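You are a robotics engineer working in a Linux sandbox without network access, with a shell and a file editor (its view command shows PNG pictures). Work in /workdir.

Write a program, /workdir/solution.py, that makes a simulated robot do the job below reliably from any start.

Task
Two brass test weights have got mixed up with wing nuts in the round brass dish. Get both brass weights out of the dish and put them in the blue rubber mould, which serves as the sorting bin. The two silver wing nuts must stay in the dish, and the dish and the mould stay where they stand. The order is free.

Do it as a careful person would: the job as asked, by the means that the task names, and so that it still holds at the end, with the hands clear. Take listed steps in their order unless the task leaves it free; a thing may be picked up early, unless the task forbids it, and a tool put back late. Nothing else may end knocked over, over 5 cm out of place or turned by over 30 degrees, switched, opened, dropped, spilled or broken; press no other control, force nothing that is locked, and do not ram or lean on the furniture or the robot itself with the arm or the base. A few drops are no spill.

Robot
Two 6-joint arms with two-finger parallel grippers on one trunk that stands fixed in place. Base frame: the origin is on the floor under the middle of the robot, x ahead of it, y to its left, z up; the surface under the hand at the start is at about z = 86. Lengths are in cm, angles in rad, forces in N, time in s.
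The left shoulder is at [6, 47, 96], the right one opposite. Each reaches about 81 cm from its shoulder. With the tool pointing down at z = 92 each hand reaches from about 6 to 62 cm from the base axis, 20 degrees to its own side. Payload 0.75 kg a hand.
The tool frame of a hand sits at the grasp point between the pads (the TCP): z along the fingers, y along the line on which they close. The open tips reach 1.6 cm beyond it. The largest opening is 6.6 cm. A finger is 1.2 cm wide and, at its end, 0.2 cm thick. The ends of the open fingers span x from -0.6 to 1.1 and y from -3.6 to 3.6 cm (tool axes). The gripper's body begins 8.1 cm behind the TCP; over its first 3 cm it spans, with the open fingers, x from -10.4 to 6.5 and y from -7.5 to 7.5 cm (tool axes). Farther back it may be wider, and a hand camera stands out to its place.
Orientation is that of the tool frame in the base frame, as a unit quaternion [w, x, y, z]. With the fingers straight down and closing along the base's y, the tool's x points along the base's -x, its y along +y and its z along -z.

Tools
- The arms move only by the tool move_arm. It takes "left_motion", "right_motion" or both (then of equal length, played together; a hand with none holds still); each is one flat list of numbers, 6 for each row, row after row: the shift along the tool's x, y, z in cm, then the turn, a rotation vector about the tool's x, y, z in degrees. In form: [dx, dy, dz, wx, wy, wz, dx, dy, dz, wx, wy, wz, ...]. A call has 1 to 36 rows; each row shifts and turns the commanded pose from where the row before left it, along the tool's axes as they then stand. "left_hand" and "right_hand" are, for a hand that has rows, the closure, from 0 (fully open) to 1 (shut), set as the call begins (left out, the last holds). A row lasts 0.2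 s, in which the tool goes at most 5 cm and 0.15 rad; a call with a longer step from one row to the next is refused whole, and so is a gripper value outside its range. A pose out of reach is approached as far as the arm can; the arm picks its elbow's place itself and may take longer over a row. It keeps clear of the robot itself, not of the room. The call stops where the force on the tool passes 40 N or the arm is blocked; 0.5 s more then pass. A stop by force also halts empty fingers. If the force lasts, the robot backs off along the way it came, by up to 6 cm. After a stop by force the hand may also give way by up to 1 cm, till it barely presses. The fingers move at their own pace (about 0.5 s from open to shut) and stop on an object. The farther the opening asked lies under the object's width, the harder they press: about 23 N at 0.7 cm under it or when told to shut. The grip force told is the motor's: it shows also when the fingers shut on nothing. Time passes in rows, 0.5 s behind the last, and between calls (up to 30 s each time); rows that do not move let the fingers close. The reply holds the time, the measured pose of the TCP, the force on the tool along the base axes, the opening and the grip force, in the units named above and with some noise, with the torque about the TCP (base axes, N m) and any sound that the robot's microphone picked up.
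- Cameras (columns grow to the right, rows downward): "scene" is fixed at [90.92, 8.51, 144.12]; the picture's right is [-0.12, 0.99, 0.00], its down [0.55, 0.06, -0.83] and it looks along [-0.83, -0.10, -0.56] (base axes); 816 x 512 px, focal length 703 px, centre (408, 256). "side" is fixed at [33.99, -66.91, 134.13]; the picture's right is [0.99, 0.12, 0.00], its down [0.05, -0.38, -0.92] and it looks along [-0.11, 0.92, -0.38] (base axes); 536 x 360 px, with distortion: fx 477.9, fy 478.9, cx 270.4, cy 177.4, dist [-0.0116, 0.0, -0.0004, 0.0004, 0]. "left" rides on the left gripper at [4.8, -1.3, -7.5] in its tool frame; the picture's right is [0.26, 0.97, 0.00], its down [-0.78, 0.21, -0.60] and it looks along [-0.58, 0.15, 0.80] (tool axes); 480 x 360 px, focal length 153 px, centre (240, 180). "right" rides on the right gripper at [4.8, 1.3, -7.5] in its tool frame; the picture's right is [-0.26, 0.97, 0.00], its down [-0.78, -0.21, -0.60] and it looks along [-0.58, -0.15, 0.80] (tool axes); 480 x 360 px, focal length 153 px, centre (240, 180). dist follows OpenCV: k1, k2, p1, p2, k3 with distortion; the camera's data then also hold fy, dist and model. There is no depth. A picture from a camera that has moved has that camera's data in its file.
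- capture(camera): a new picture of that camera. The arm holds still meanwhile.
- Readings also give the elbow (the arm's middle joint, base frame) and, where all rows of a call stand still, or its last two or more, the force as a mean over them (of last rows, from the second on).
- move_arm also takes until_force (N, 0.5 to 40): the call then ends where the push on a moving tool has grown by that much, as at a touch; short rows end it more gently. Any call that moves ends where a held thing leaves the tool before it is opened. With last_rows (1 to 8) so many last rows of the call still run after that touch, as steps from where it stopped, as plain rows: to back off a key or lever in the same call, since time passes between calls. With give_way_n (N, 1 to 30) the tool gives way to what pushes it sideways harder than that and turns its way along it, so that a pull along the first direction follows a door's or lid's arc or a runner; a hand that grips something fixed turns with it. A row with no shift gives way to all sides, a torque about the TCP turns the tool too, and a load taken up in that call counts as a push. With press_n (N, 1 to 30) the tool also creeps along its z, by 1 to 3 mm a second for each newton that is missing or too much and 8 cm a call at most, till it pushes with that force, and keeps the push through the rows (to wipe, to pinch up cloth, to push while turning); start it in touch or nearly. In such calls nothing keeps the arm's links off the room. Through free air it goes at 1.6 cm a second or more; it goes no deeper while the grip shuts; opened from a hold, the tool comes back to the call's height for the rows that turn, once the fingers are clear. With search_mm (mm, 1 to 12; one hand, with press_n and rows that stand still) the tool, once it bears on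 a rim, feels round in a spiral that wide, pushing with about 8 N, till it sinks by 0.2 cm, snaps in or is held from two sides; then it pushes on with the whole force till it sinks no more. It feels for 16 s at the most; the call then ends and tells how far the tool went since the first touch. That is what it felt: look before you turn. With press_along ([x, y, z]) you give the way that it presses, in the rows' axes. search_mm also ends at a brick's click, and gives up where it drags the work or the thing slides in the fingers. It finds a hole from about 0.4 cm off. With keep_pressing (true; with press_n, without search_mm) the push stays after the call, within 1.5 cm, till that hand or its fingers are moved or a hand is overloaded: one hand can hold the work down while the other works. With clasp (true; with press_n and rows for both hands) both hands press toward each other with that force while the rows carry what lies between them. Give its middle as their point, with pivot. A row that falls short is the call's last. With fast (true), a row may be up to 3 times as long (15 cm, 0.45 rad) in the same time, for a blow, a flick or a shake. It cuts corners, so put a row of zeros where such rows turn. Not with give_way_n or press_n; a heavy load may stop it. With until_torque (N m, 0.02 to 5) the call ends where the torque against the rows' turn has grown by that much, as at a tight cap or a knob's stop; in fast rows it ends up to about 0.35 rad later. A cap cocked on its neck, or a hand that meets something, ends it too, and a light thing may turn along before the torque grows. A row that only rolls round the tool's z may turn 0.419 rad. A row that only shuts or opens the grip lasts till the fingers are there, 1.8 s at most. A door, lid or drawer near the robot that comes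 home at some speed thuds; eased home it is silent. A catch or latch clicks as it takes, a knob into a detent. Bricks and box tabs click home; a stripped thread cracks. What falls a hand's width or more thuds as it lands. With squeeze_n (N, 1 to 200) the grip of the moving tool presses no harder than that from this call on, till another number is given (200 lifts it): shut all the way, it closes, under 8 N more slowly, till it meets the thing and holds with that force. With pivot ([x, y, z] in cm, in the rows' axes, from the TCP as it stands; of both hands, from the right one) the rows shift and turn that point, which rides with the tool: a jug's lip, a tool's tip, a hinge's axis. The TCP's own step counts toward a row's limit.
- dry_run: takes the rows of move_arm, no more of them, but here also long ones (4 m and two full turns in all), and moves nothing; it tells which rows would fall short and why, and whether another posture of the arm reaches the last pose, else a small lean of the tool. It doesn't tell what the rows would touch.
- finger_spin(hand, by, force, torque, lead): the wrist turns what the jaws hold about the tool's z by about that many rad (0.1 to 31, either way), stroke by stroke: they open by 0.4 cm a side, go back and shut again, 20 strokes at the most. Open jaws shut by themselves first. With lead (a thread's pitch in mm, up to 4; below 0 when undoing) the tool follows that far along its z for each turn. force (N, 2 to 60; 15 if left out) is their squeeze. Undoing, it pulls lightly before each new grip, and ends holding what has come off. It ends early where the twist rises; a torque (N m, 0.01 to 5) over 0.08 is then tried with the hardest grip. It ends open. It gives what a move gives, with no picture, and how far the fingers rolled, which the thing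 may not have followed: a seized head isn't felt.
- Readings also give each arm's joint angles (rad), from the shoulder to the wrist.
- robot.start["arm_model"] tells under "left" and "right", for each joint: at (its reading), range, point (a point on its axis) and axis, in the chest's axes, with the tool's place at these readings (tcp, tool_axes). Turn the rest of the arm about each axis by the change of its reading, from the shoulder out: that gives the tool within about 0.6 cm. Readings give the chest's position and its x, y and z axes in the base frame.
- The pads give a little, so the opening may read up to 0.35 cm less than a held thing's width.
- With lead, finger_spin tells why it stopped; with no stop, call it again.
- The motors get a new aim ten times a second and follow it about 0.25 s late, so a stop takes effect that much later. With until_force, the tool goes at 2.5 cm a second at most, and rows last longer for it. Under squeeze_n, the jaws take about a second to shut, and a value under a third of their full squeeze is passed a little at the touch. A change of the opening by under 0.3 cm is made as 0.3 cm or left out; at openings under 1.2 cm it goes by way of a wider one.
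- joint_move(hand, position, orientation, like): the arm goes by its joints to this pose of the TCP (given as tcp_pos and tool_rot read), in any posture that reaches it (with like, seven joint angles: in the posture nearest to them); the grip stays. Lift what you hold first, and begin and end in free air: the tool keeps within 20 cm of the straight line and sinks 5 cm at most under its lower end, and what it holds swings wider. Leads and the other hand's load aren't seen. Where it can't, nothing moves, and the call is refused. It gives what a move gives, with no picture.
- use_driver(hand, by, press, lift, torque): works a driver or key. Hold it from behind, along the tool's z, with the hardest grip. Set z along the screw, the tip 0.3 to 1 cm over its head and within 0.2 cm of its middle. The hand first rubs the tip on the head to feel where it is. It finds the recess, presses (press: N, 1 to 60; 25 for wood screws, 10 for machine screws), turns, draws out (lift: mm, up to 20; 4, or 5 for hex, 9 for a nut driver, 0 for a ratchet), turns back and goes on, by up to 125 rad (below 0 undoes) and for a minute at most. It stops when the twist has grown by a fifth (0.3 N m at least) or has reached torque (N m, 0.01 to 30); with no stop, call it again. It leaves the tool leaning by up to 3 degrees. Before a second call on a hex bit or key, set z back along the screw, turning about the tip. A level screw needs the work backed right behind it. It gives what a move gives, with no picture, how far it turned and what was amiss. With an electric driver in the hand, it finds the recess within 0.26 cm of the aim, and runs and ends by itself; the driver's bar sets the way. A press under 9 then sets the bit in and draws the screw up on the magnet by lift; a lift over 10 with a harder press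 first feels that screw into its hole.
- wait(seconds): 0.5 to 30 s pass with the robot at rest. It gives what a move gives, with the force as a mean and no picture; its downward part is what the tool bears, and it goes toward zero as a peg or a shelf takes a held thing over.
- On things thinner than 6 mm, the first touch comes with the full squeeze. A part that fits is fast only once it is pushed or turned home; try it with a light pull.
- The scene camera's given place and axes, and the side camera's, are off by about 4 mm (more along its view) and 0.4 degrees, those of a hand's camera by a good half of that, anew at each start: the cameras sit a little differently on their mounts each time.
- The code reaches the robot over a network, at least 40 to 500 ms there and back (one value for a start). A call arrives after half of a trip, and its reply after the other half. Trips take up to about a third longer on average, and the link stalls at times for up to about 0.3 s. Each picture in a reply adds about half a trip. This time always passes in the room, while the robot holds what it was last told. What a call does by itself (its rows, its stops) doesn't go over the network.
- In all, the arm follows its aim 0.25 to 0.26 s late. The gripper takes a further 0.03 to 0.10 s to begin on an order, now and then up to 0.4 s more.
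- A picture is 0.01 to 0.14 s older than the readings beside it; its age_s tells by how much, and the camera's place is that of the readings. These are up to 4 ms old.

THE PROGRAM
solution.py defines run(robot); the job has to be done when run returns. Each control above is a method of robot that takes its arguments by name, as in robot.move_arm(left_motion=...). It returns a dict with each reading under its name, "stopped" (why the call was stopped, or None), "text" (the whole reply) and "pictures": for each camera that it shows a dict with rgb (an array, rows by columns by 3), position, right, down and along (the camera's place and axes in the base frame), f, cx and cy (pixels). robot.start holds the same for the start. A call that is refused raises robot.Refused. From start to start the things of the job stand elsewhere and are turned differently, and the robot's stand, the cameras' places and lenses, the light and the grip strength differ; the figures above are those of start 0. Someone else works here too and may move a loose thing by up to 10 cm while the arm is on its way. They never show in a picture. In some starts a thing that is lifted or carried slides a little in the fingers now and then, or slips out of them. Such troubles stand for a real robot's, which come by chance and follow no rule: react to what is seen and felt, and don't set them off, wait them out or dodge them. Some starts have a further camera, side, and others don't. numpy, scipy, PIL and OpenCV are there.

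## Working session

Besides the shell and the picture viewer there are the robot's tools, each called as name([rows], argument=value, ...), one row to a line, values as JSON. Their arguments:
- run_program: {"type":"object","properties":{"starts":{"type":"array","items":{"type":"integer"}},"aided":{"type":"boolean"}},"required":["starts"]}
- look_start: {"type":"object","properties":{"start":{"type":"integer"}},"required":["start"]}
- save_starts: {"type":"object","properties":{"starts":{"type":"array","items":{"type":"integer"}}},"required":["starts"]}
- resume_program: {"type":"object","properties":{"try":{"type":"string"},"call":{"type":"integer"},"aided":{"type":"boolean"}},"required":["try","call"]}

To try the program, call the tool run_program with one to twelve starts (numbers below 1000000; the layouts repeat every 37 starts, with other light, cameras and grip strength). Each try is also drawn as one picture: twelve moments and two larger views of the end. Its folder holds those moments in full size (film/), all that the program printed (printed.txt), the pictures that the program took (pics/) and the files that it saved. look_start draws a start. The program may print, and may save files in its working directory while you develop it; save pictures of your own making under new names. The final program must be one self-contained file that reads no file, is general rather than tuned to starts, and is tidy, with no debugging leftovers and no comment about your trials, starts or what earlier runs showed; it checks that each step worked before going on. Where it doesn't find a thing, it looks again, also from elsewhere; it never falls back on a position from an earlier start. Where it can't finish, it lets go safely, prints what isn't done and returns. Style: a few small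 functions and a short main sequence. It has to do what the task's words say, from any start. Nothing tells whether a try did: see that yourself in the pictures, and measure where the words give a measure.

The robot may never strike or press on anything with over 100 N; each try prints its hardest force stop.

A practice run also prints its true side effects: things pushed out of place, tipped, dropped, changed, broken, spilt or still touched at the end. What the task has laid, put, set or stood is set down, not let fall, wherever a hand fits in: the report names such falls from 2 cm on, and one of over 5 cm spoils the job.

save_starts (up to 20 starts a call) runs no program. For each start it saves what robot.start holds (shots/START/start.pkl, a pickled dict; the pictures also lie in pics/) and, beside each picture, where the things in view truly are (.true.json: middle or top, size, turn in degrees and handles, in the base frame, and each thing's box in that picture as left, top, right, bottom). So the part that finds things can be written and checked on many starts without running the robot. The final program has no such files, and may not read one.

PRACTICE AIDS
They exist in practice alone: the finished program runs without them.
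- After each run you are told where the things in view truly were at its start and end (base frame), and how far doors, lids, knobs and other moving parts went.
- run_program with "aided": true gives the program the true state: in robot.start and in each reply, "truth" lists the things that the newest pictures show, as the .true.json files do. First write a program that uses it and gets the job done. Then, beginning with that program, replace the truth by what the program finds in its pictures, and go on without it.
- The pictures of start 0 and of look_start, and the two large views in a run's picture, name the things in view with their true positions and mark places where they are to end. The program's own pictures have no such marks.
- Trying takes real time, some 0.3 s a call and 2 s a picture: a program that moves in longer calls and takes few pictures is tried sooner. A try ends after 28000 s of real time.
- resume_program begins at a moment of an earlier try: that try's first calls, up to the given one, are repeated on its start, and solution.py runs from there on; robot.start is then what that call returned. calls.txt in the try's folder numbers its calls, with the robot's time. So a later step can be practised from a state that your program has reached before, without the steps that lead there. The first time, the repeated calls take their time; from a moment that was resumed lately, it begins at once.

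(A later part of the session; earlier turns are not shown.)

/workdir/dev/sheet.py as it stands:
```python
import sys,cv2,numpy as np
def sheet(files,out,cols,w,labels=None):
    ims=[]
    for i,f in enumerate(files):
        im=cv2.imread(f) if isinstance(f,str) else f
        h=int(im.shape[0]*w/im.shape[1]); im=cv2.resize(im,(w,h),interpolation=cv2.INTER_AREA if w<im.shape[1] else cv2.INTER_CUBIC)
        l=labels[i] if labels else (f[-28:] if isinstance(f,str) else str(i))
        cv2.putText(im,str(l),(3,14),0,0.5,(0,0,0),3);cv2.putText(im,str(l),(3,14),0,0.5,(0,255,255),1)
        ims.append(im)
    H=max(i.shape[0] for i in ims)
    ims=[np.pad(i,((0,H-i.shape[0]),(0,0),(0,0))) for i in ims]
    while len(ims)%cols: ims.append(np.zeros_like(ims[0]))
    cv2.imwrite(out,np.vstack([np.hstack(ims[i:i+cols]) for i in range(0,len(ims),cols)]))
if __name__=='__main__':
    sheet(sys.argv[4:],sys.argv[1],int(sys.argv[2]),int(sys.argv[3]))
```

View /workdir/dev/a.png

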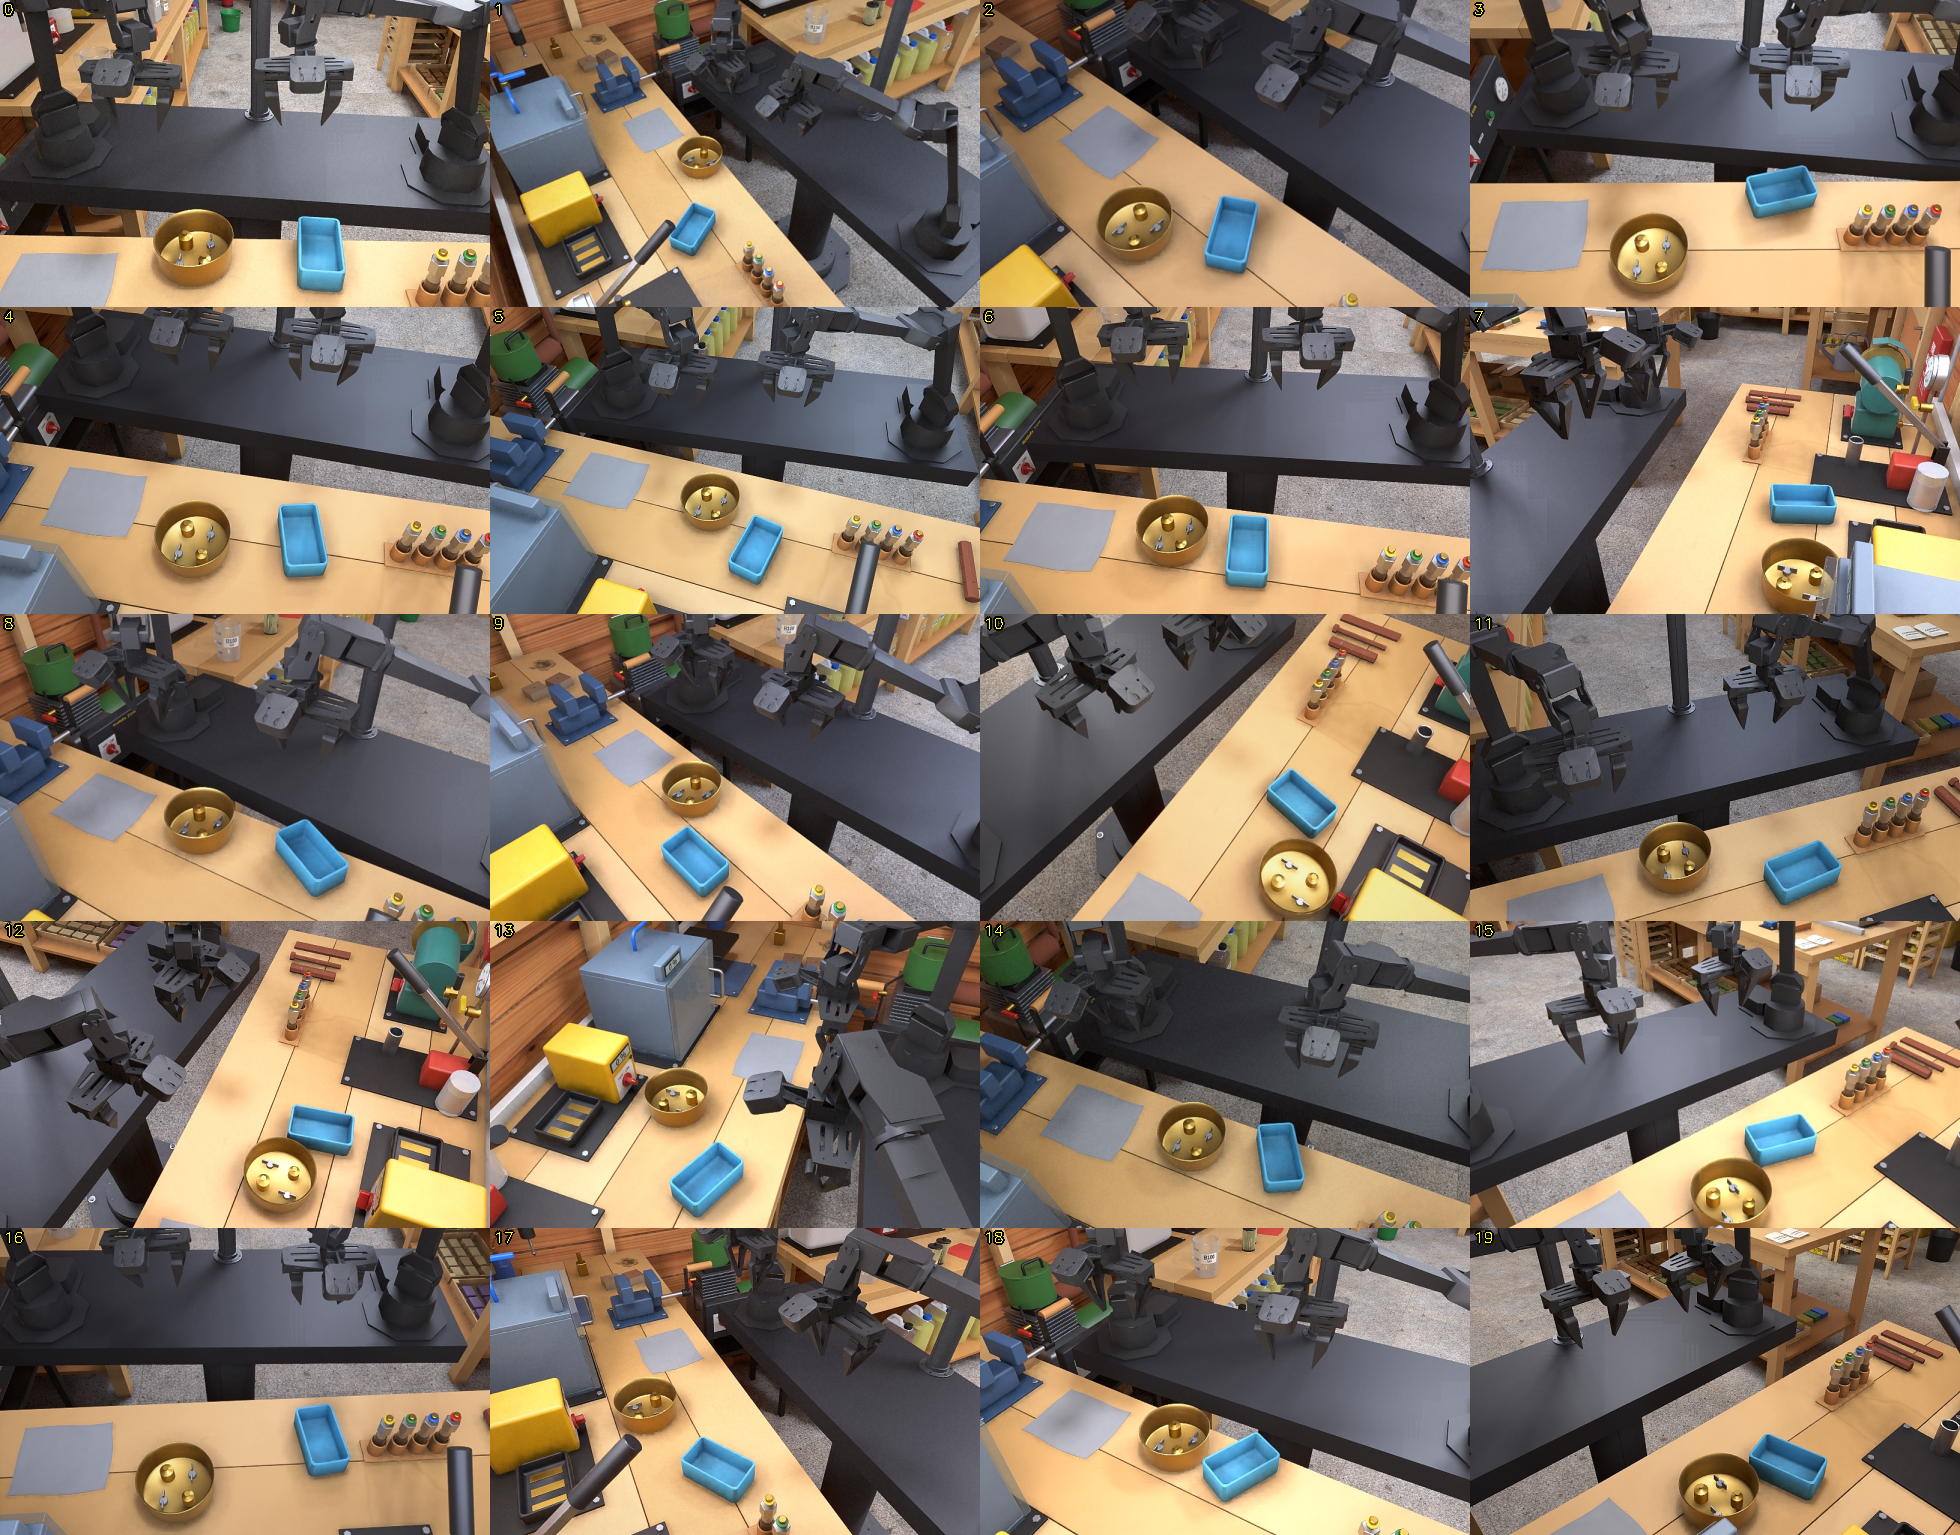

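View /workdir/dev/b.png

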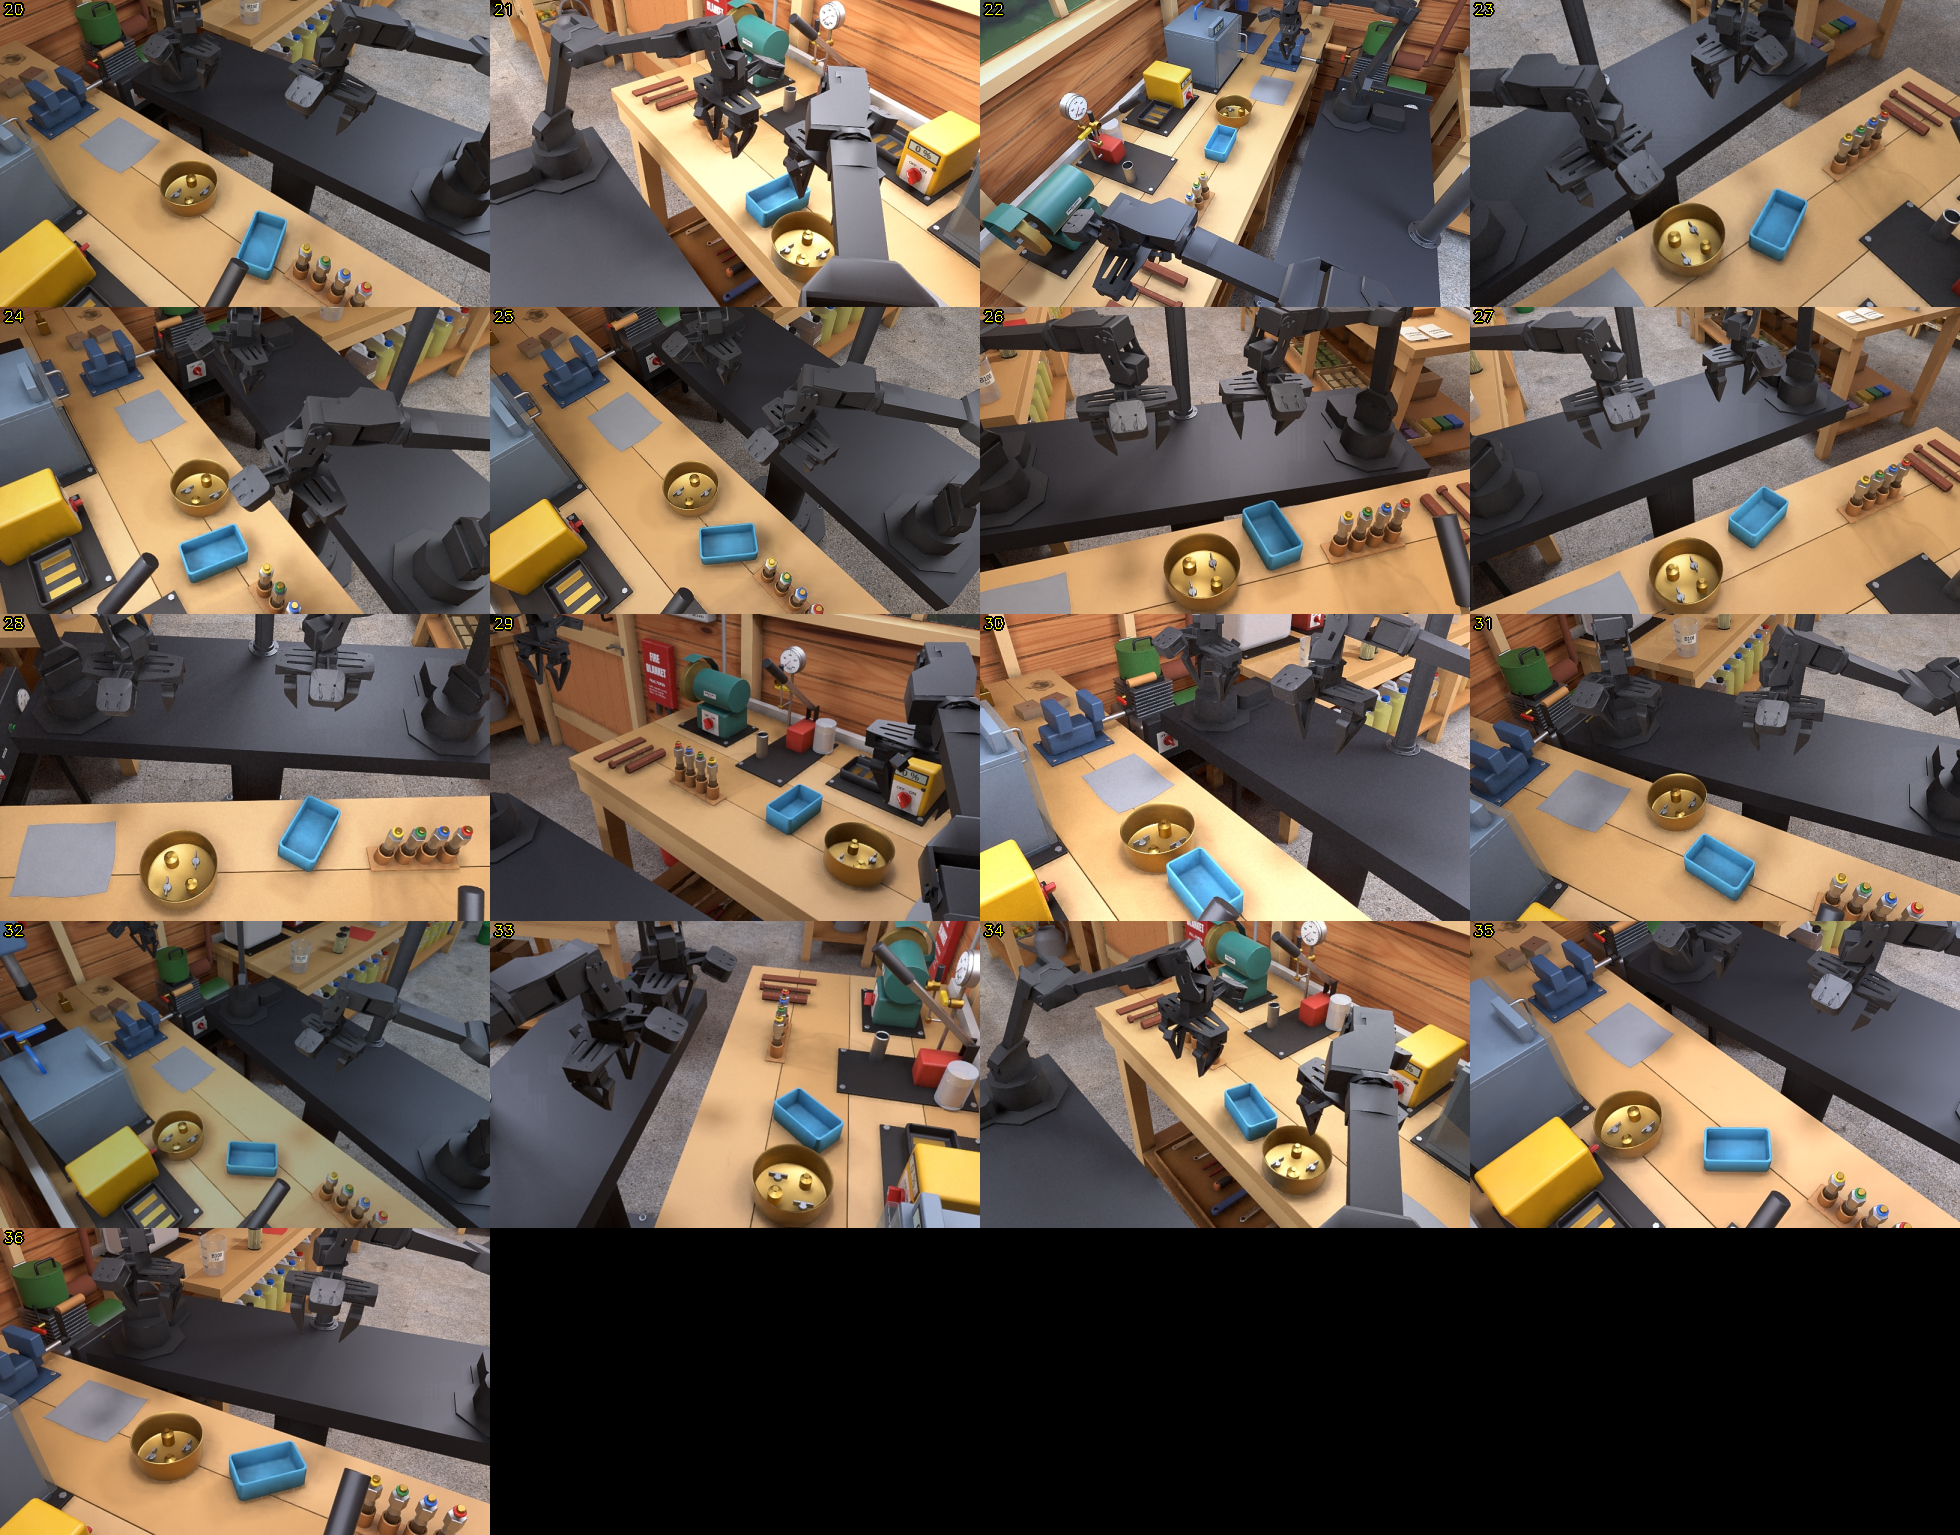

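```bash
cd /workdir; cat > dev/crop.py <<'E'
import sys; sys.path.insert(0,'dev')
from sheet import sheet
import json,cv2,numpy as np,pickle
def proj(p,X):
    d=np.asarray(X,float)-p['position']
    z=d@p['along']
    return np.stack([p['cx']+p['f']*(d@p['right'])/z,p['cy']+p['f']*(d@p['down'])/z],-1)
ims=[];L=[]
for s in range(37):
    st=pickle.load(open(f'shots/{s}/start.pkl','rb'))
    T=json.load(open(f'shots/{s}/pics/000_scene.true.json'))['things']
    c=np.mean([t['centre'] for t in T if 'weight' in t['name']],0)
    p=st['pictures']['scene']; u,v=proj(p,c).astype(int)
    im=np.pad(p['rgb'][:,:,::-1],((100,100),(100,100),(0,0)))
    ims.append(im[v+100-80:v+100+80,u+100-80:u+100+80].copy());L.append(s)
sheet(ims[:20],'dev/a.png',5,400,L[:20]);sheet(ims[20:],'dev/b.png',5,400,L[20:])
E
python3 dev/crop.py
```

```text
(no output)
```

View /workdir/dev/a.png

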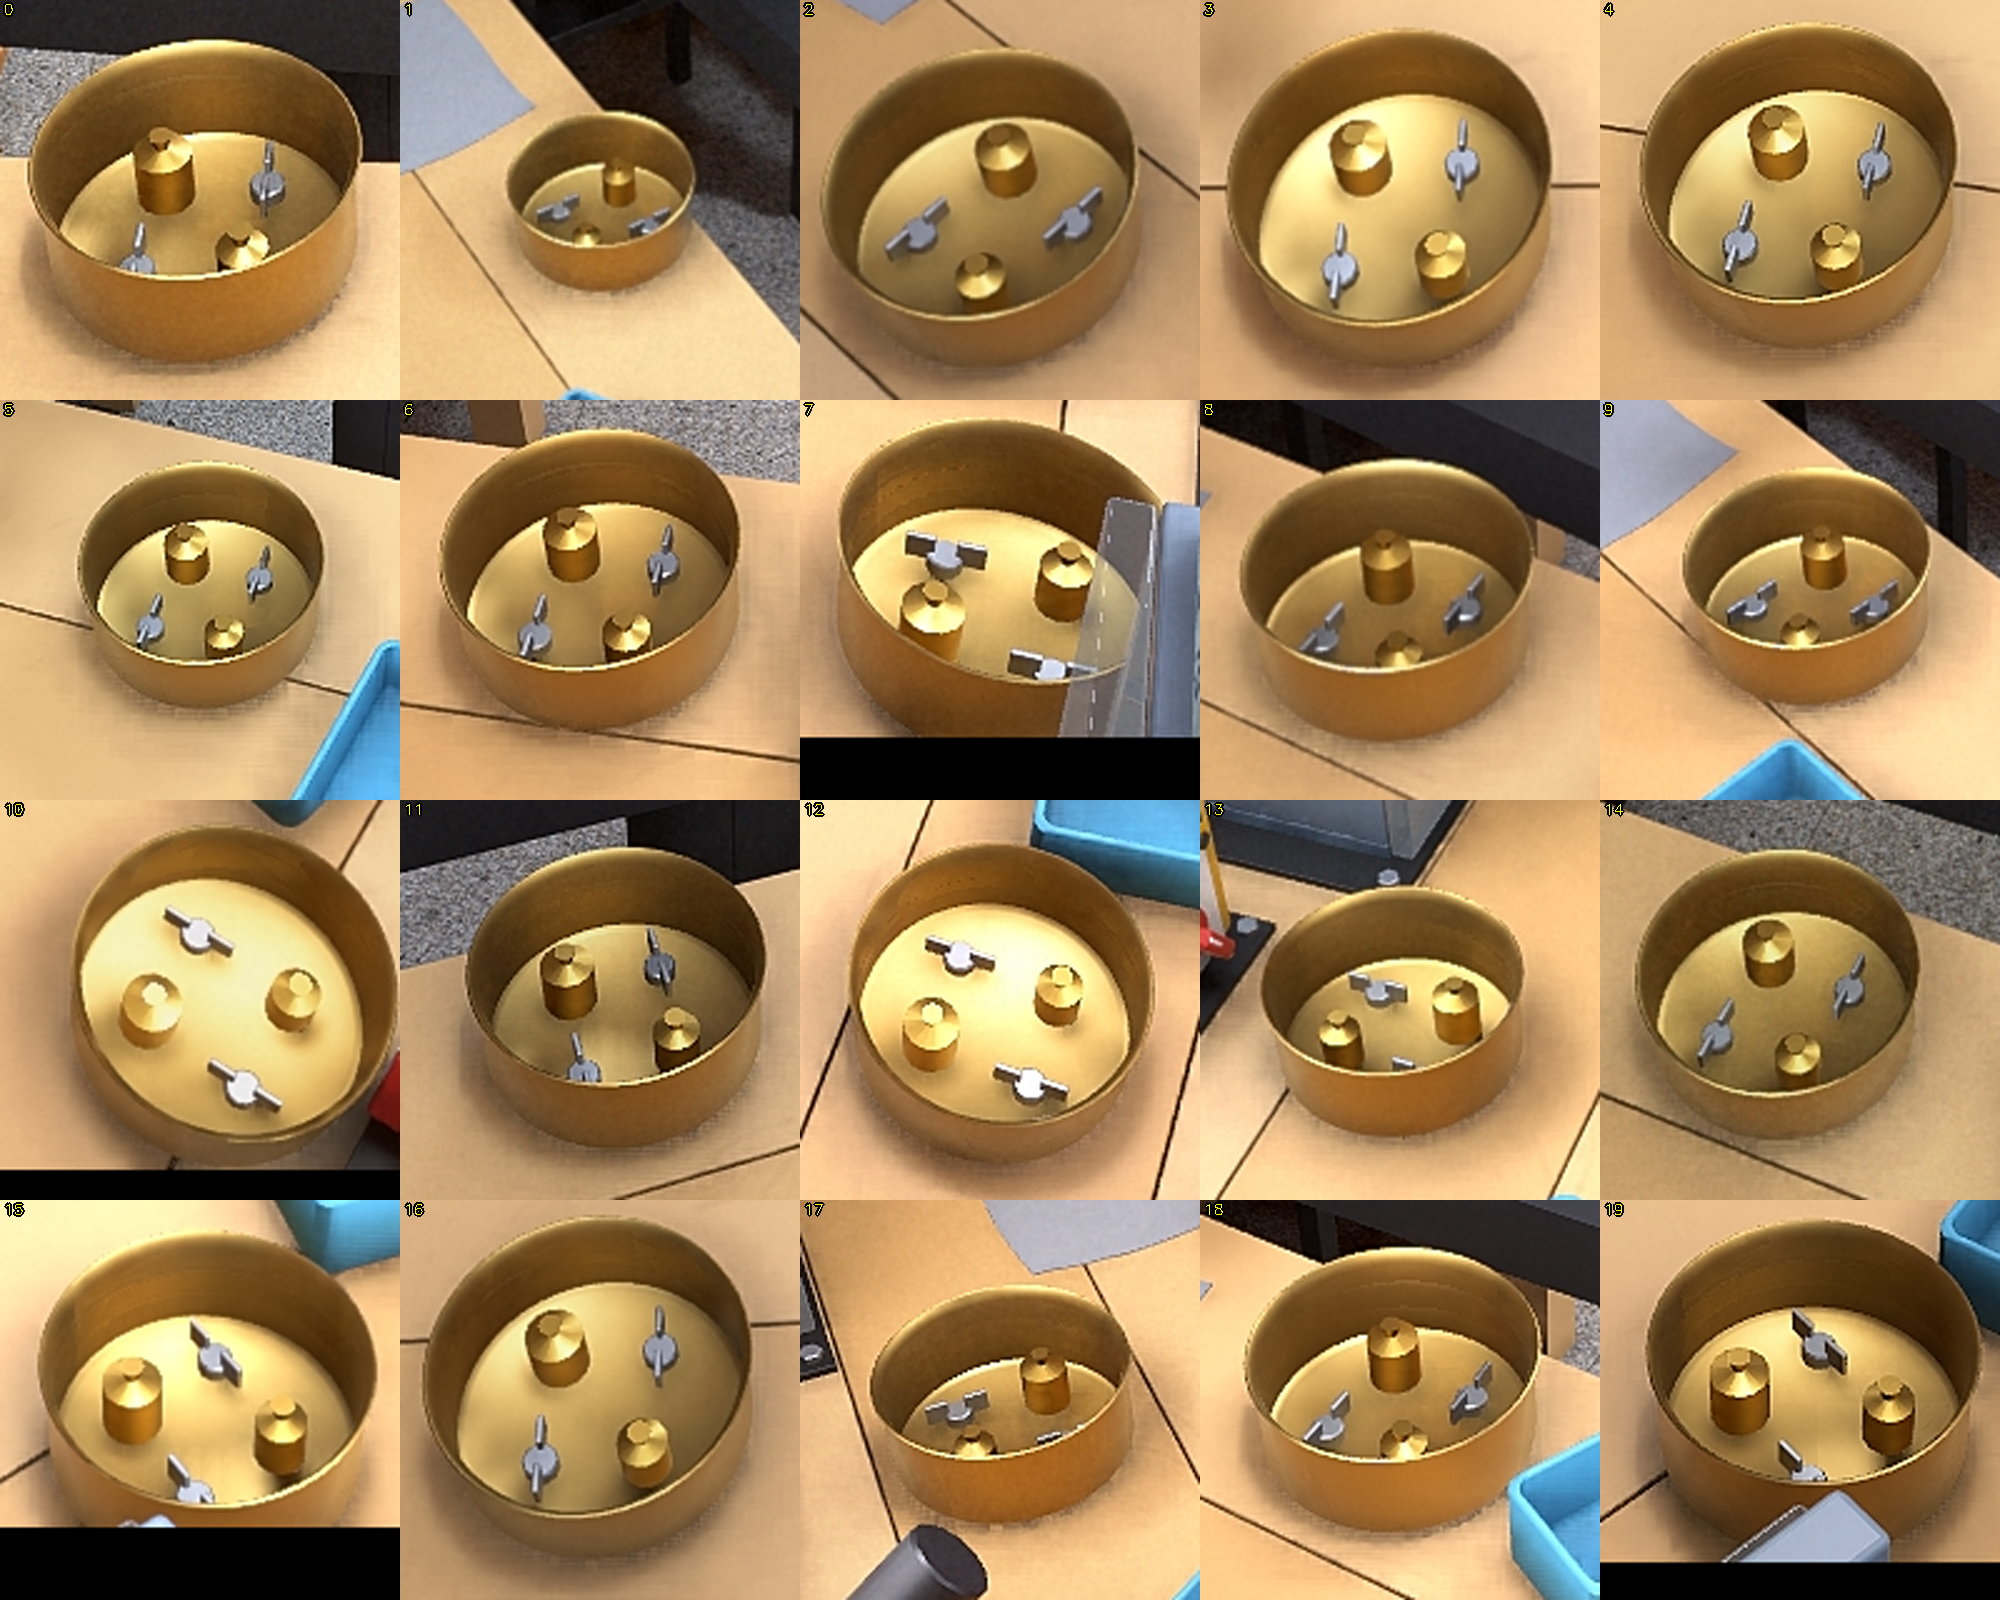

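look_start(start=7)

```text
clock: 0.0
left_tcp_pos: [28.51, 5.67, 109.43]
left_tool_rot: [-0.004, 0.0, 1.0, 0.007]
left_wrist_force: [-0.1, 0.2, 0.2]
left_ft_torque: [0.03, -0.01, 0.01]
left_gripper_width: 6.59
left_gripper_force: 0.0
left_joint angles: [1.072, 0.469, 0.0, 0.785, 0.0, 1.904, 1.072]
left_elbow: [15.01, 30.39, 120.08]
right_tcp_pos: [27.82, -22.08, 115.74]
right_tool_rot: [-0.004, 0.0, 1.0, -0.005]
right_wrist_force: [-0.3, 0.4, 0.4]
right_ft_torque: [-0.02, 0.01, 0.0]
right_gripper_width: 6.59
right_gripper_force: 0.1
right_joint angles: [0.853, -0.035, 0.0, 1.281, 0.0, 1.908, 0.852]
right_elbow: [9.21, -43.3, 126.2]
chest position: [-0.02, -0.0, 95.99]
chest axes: [[1.0, 0.0, 0.0], [0.0, 1.0, 0.0], [0.0, 0.0, 1.0]]
pictures: runs/003_start7/pics/000_scene.png, runs/003_start7/pics/000_right.png, runs/003_start7/pics/000_left.png, runs/003_start7/pics/000_side.png
```

```bash
cd /workdir; python3 dev/sheet.py dev/a.png 2 900 runs/003_start7/pics/000_scene.png shots/7/pics/000_side.png shots/7/pics/000_right.png shots/7/pics/000_left.png;  cat shots/7/pics/000_*.true.json | python3 -c "
import sys,re
print(sys.stdin.read()[:200])"; python3 - <<'E'
import json,glob
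for s in (0,2,3,8,13,35,24):
    seen=set()
    for f in glob.glob(f'/workdir/shots/{s}/pics/*.true.json'):
        for t in json.load(open(f))['things']:
            if t['name'] in seen: continue
            if any(k in t['name'] for k in('switch','door','lever','dish','union','rack')): seen.add(t['name']);print(s,{k:v for k,v in t.items() if k!='box'})
E
```

```text
{"time_s": 0.0, "things": [{"name": "middle test weight", "centre": [66.1, -18.5, 88.0], "size": [2.2, 2.2, 3.2], "yaw": -2.0, "tilt": 0, "foot_top_z": [86.4, 89.6]}, {"name": "soap mould", "centre": 
0 {'name': 'brass dish', 'centre': [38.9, -6.6, 88.9], 'size': [13.8, 13.5, 5.7], 'yaw': 5.0, 'tilt': 0, 'foot_top_z': [86.0, 91.7]}
0 {'name': 'injector rack', 'centre': [44.0, 38.0, 88.0], 'size': [5.0, 17.0, 4.1], 'yaw': 5.0, 'tilt': 0, 'foot_top_z': [86.0, 90.1]}
0 {'name': 'blow booth door', 'centre': [68.9, -29.3, 97.7], 'handles': [[65.5, -38.5, 97.7]], 'moves': 'turns', 'axis': [0.0, 0.0, -1.0], 'pivot': [67.2, -17.3, 97.7], 'now': 0.0, 'shut_open': [0.0, 105.0]}
2 {'name': 'brass dish', 'centre': [54.7, -8.7, 88.9], 'size': [13.8, 13.5, 5.7], 'yaw': 3.0, 'tilt': 0, 'foot_top_z': [86.0, 91.7]}
2 {'name': 'injector rack', 'centre': [43.1, 34.8, 88.0], 'size': [5.0, 17.0, 4.1], 'yaw': 3.0, 'tilt': 0, 'foot_top_z': [86.0, 90.1]}
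2 {'name': 'blow booth door', 'centre': [65.5, -33.4, 97.7], 'handles': [[61.7, -42.4, 97.7]], 'moves': 'turns', 'axis': [0.0, 0.0, -1.0], 'pivot': [64.3, -21.3, 97.7], 'now': 0.0, 'shut_open': [0.0, 105.0]}
2 {'name': 'battery charger switch', 'centre': [70.1, -8.0, 90.5], 'handles': [[69.3, -8.0, 90.5]], 'moves': 'turns', 'axis': [1.0, 0.05, 0.0], 'pivot': [71.1, -8.0, 90.5], 'now': -0.0, 'shut_open': [0.0, 70.0]}
3 {'name': 'brass dish', 'centre': [48.6, -14.9, 88.9], 'size': [13.8, 13.5, 5.7], 'yaw': 7.0, 'tilt': 0, 'foot_top_z': [86.0, 91.7]}
3 {'name': 'injector rack', 'centre': [39.8, 28.4, 88.0], 'size': [5.0, 17.0, 4.1], 'yaw': 7.0, 'tilt': 0, 'foot_top_z': [86.0, 90.1]}
3 {'name': 'injector tester pump lever', 'centre': [66.8, 23.4, 109.9], 'handles': [[61.7, 22.8, 114.2]], 'moves': 'turns', 'axis': [0.11, -0.99, 0.0], 'pivot': [81.4, 25.1, 97.5], 'now': -0.0, 'shut_open': [0.0, 40.0]}
3 {'name': 'blow booth door', 'centre': [66.7, -38.2, 97.7], 'handles': [[63.6, -47.4, 97.7]], 'moves': 'turns', 'axis': [0.0, 0.0, -1.0], 'pivot': [64.7, -26.1, 97.7], 'now': 0.0, 'shut_open': [0.0, 105.0]}
3 {'name': 'battery charger switch', 'centre': [69.6, -12.5, 90.5], 'handles': [[68.8, -12.6, 90.5]], 'moves': 'turns', 'axis': [0.99, 0.11, 0.0], 'pivot': [70.6, -12.4, 90.5], 'now': -0.0, 'shut_open': [0.0, 70.0]}
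8 {'name': 'brass dish', 'centre': [35.8, -12.3, 88.9], 'size': [13.8, 13.5, 5.7], 'yaw': 6.0, 'tilt': 0, 'foot_top_z': [86.0, 91.7]}
8 {'name': 'blow booth door', 'centre': [63.1, -34.7, 97.7], 'handles': [[59.9, -44.0, 97.7]], 'moves': 'turns', 'axis': [0.0, 0.0, -1.0], 'pivot': [61.3, -22.7, 97.7], 'now': 0.0, 'shut_open': [0.0, 105.0]}
8 {'name': 'injector rack', 'centre': [37.0, 32.1, 88.0], 'size': [5.0, 17.0, 4.1], 'yaw': 6.0, 'tilt': 0, 'foot_top_z': [86.0, 90.1]}
8 {'name': 'injector tester pump lever', 'centre': [63.9, 26.8, 109.9], 'handles': [[58.8, 26.3, 114.2]], 'moves': 'turns', 'axis': [0.1, -0.99, 0.0], 'pivot': [78.6, 28.3, 97.5], 'now': -0.0, 'shut_open': [0.0, 40.0]}
13 {'name': 'brass dish', 'centre': [59.8, -17.4, 88.9], 'size': [13.8, 13.5, 5.7], 'yaw': -6.0, 'tilt': 0, 'foot_top_z': [86.0, 91.7]}
13 {'name': 'injector rack', 'centre': [50.9, 27.6, 88.0], 'size': [5.0, 17.0, 4.1], 'yaw': -6.0, 'tilt': 0, 'foot_top_z': [86.0, 90.1]}
13 {'name': 'blow booth door', 'centre': [63.3, -43.1, 97.7], 'handles': [[58.3, -51.5, 97.7]], 'moves': 'turns', 'axis': [0.0, 0.0, -1.0], 'pivot': [63.8, -30.9, 97.7], 'now': 0.0, 'shut_open': [0.0, 105.0]}
35 {'name': 'brass dish', 'centre': [59.0, -16.1, 88.9], 'size': [13.8, 13.5, 5.7], 'yaw': -6.0, 'tilt': 0, 'foot_top_z': [86.0, 91.7]}
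35 {'name': 'injector rack', 'centre': [48.3, 29.3, 88.0], 'size': [5.0, 17.0, 4.1], 'yaw': -6.0, 'tilt': 0, 'foot_top_z': [86.0, 90.1]}
35 {'name': 'blow booth door', 'centre': [59.8, -41.5, 97.7], 'handles': [[54.7, -49.8, 97.7]], 'moves': 'turns', 'axis': [0.0, 0.0, -1.0], 'pivot': [60.5, -29.3, 97.7], 'now': 0.0, 'shut_open': [0.0, 105.0]}
35 {'name': 'battery charger switch', 'centre': [68.3, -17.1, 90.5], 'handles': [[67.6, -17.0, 90.5]], 'moves': 'turns', 'axis': [0.99, -0.11, 0.0], 'pivot': [69.3, -17.2, 90.5], 'now': -0.0, 'shut_open': [0.0, 70.0]}
24 {'name': 'injector rack', 'centre': [41.6, 39.3, 88.0], 'size': [5.0, 17.0, 4.1], 'yaw': 6.0, 'tilt': 0, 'foot_top_z': [86.0, 90.1]}
24 {'name': 'brass dish', 'centre': [44.0, 5.7, 88.9], 'size': [13.8, 13.5, 5.7], 'yaw': 6.0, 'tilt': 0, 'foot_top_z': [86.0, 91.7]}
24 {'name': 'injector tester pump lever', 'centre': [68.5, 33.9, 109.9], 'handles': [[63.4, 33.4, 114.2]], 'moves': 'turns', 'axis': [0.1, -0.99, 0.0], 'pivot': [83.2, 35.4, 97.5], 'now': -0.0, 'shut_open': [0.0, 40.0]}
24 {'name': 'pressure pipe union', 'centre': [73.1, 39.9, 108.0], 'handles': [[73.1, 39.9, 110.7]], 'moves': 'turns', 'axis': [-0.1, 0.99, 0.0], 'pivot': [74.1, 40.0, 99.3], 'now': 85.0, 'shut_open': [0.0, 85.0]}
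```

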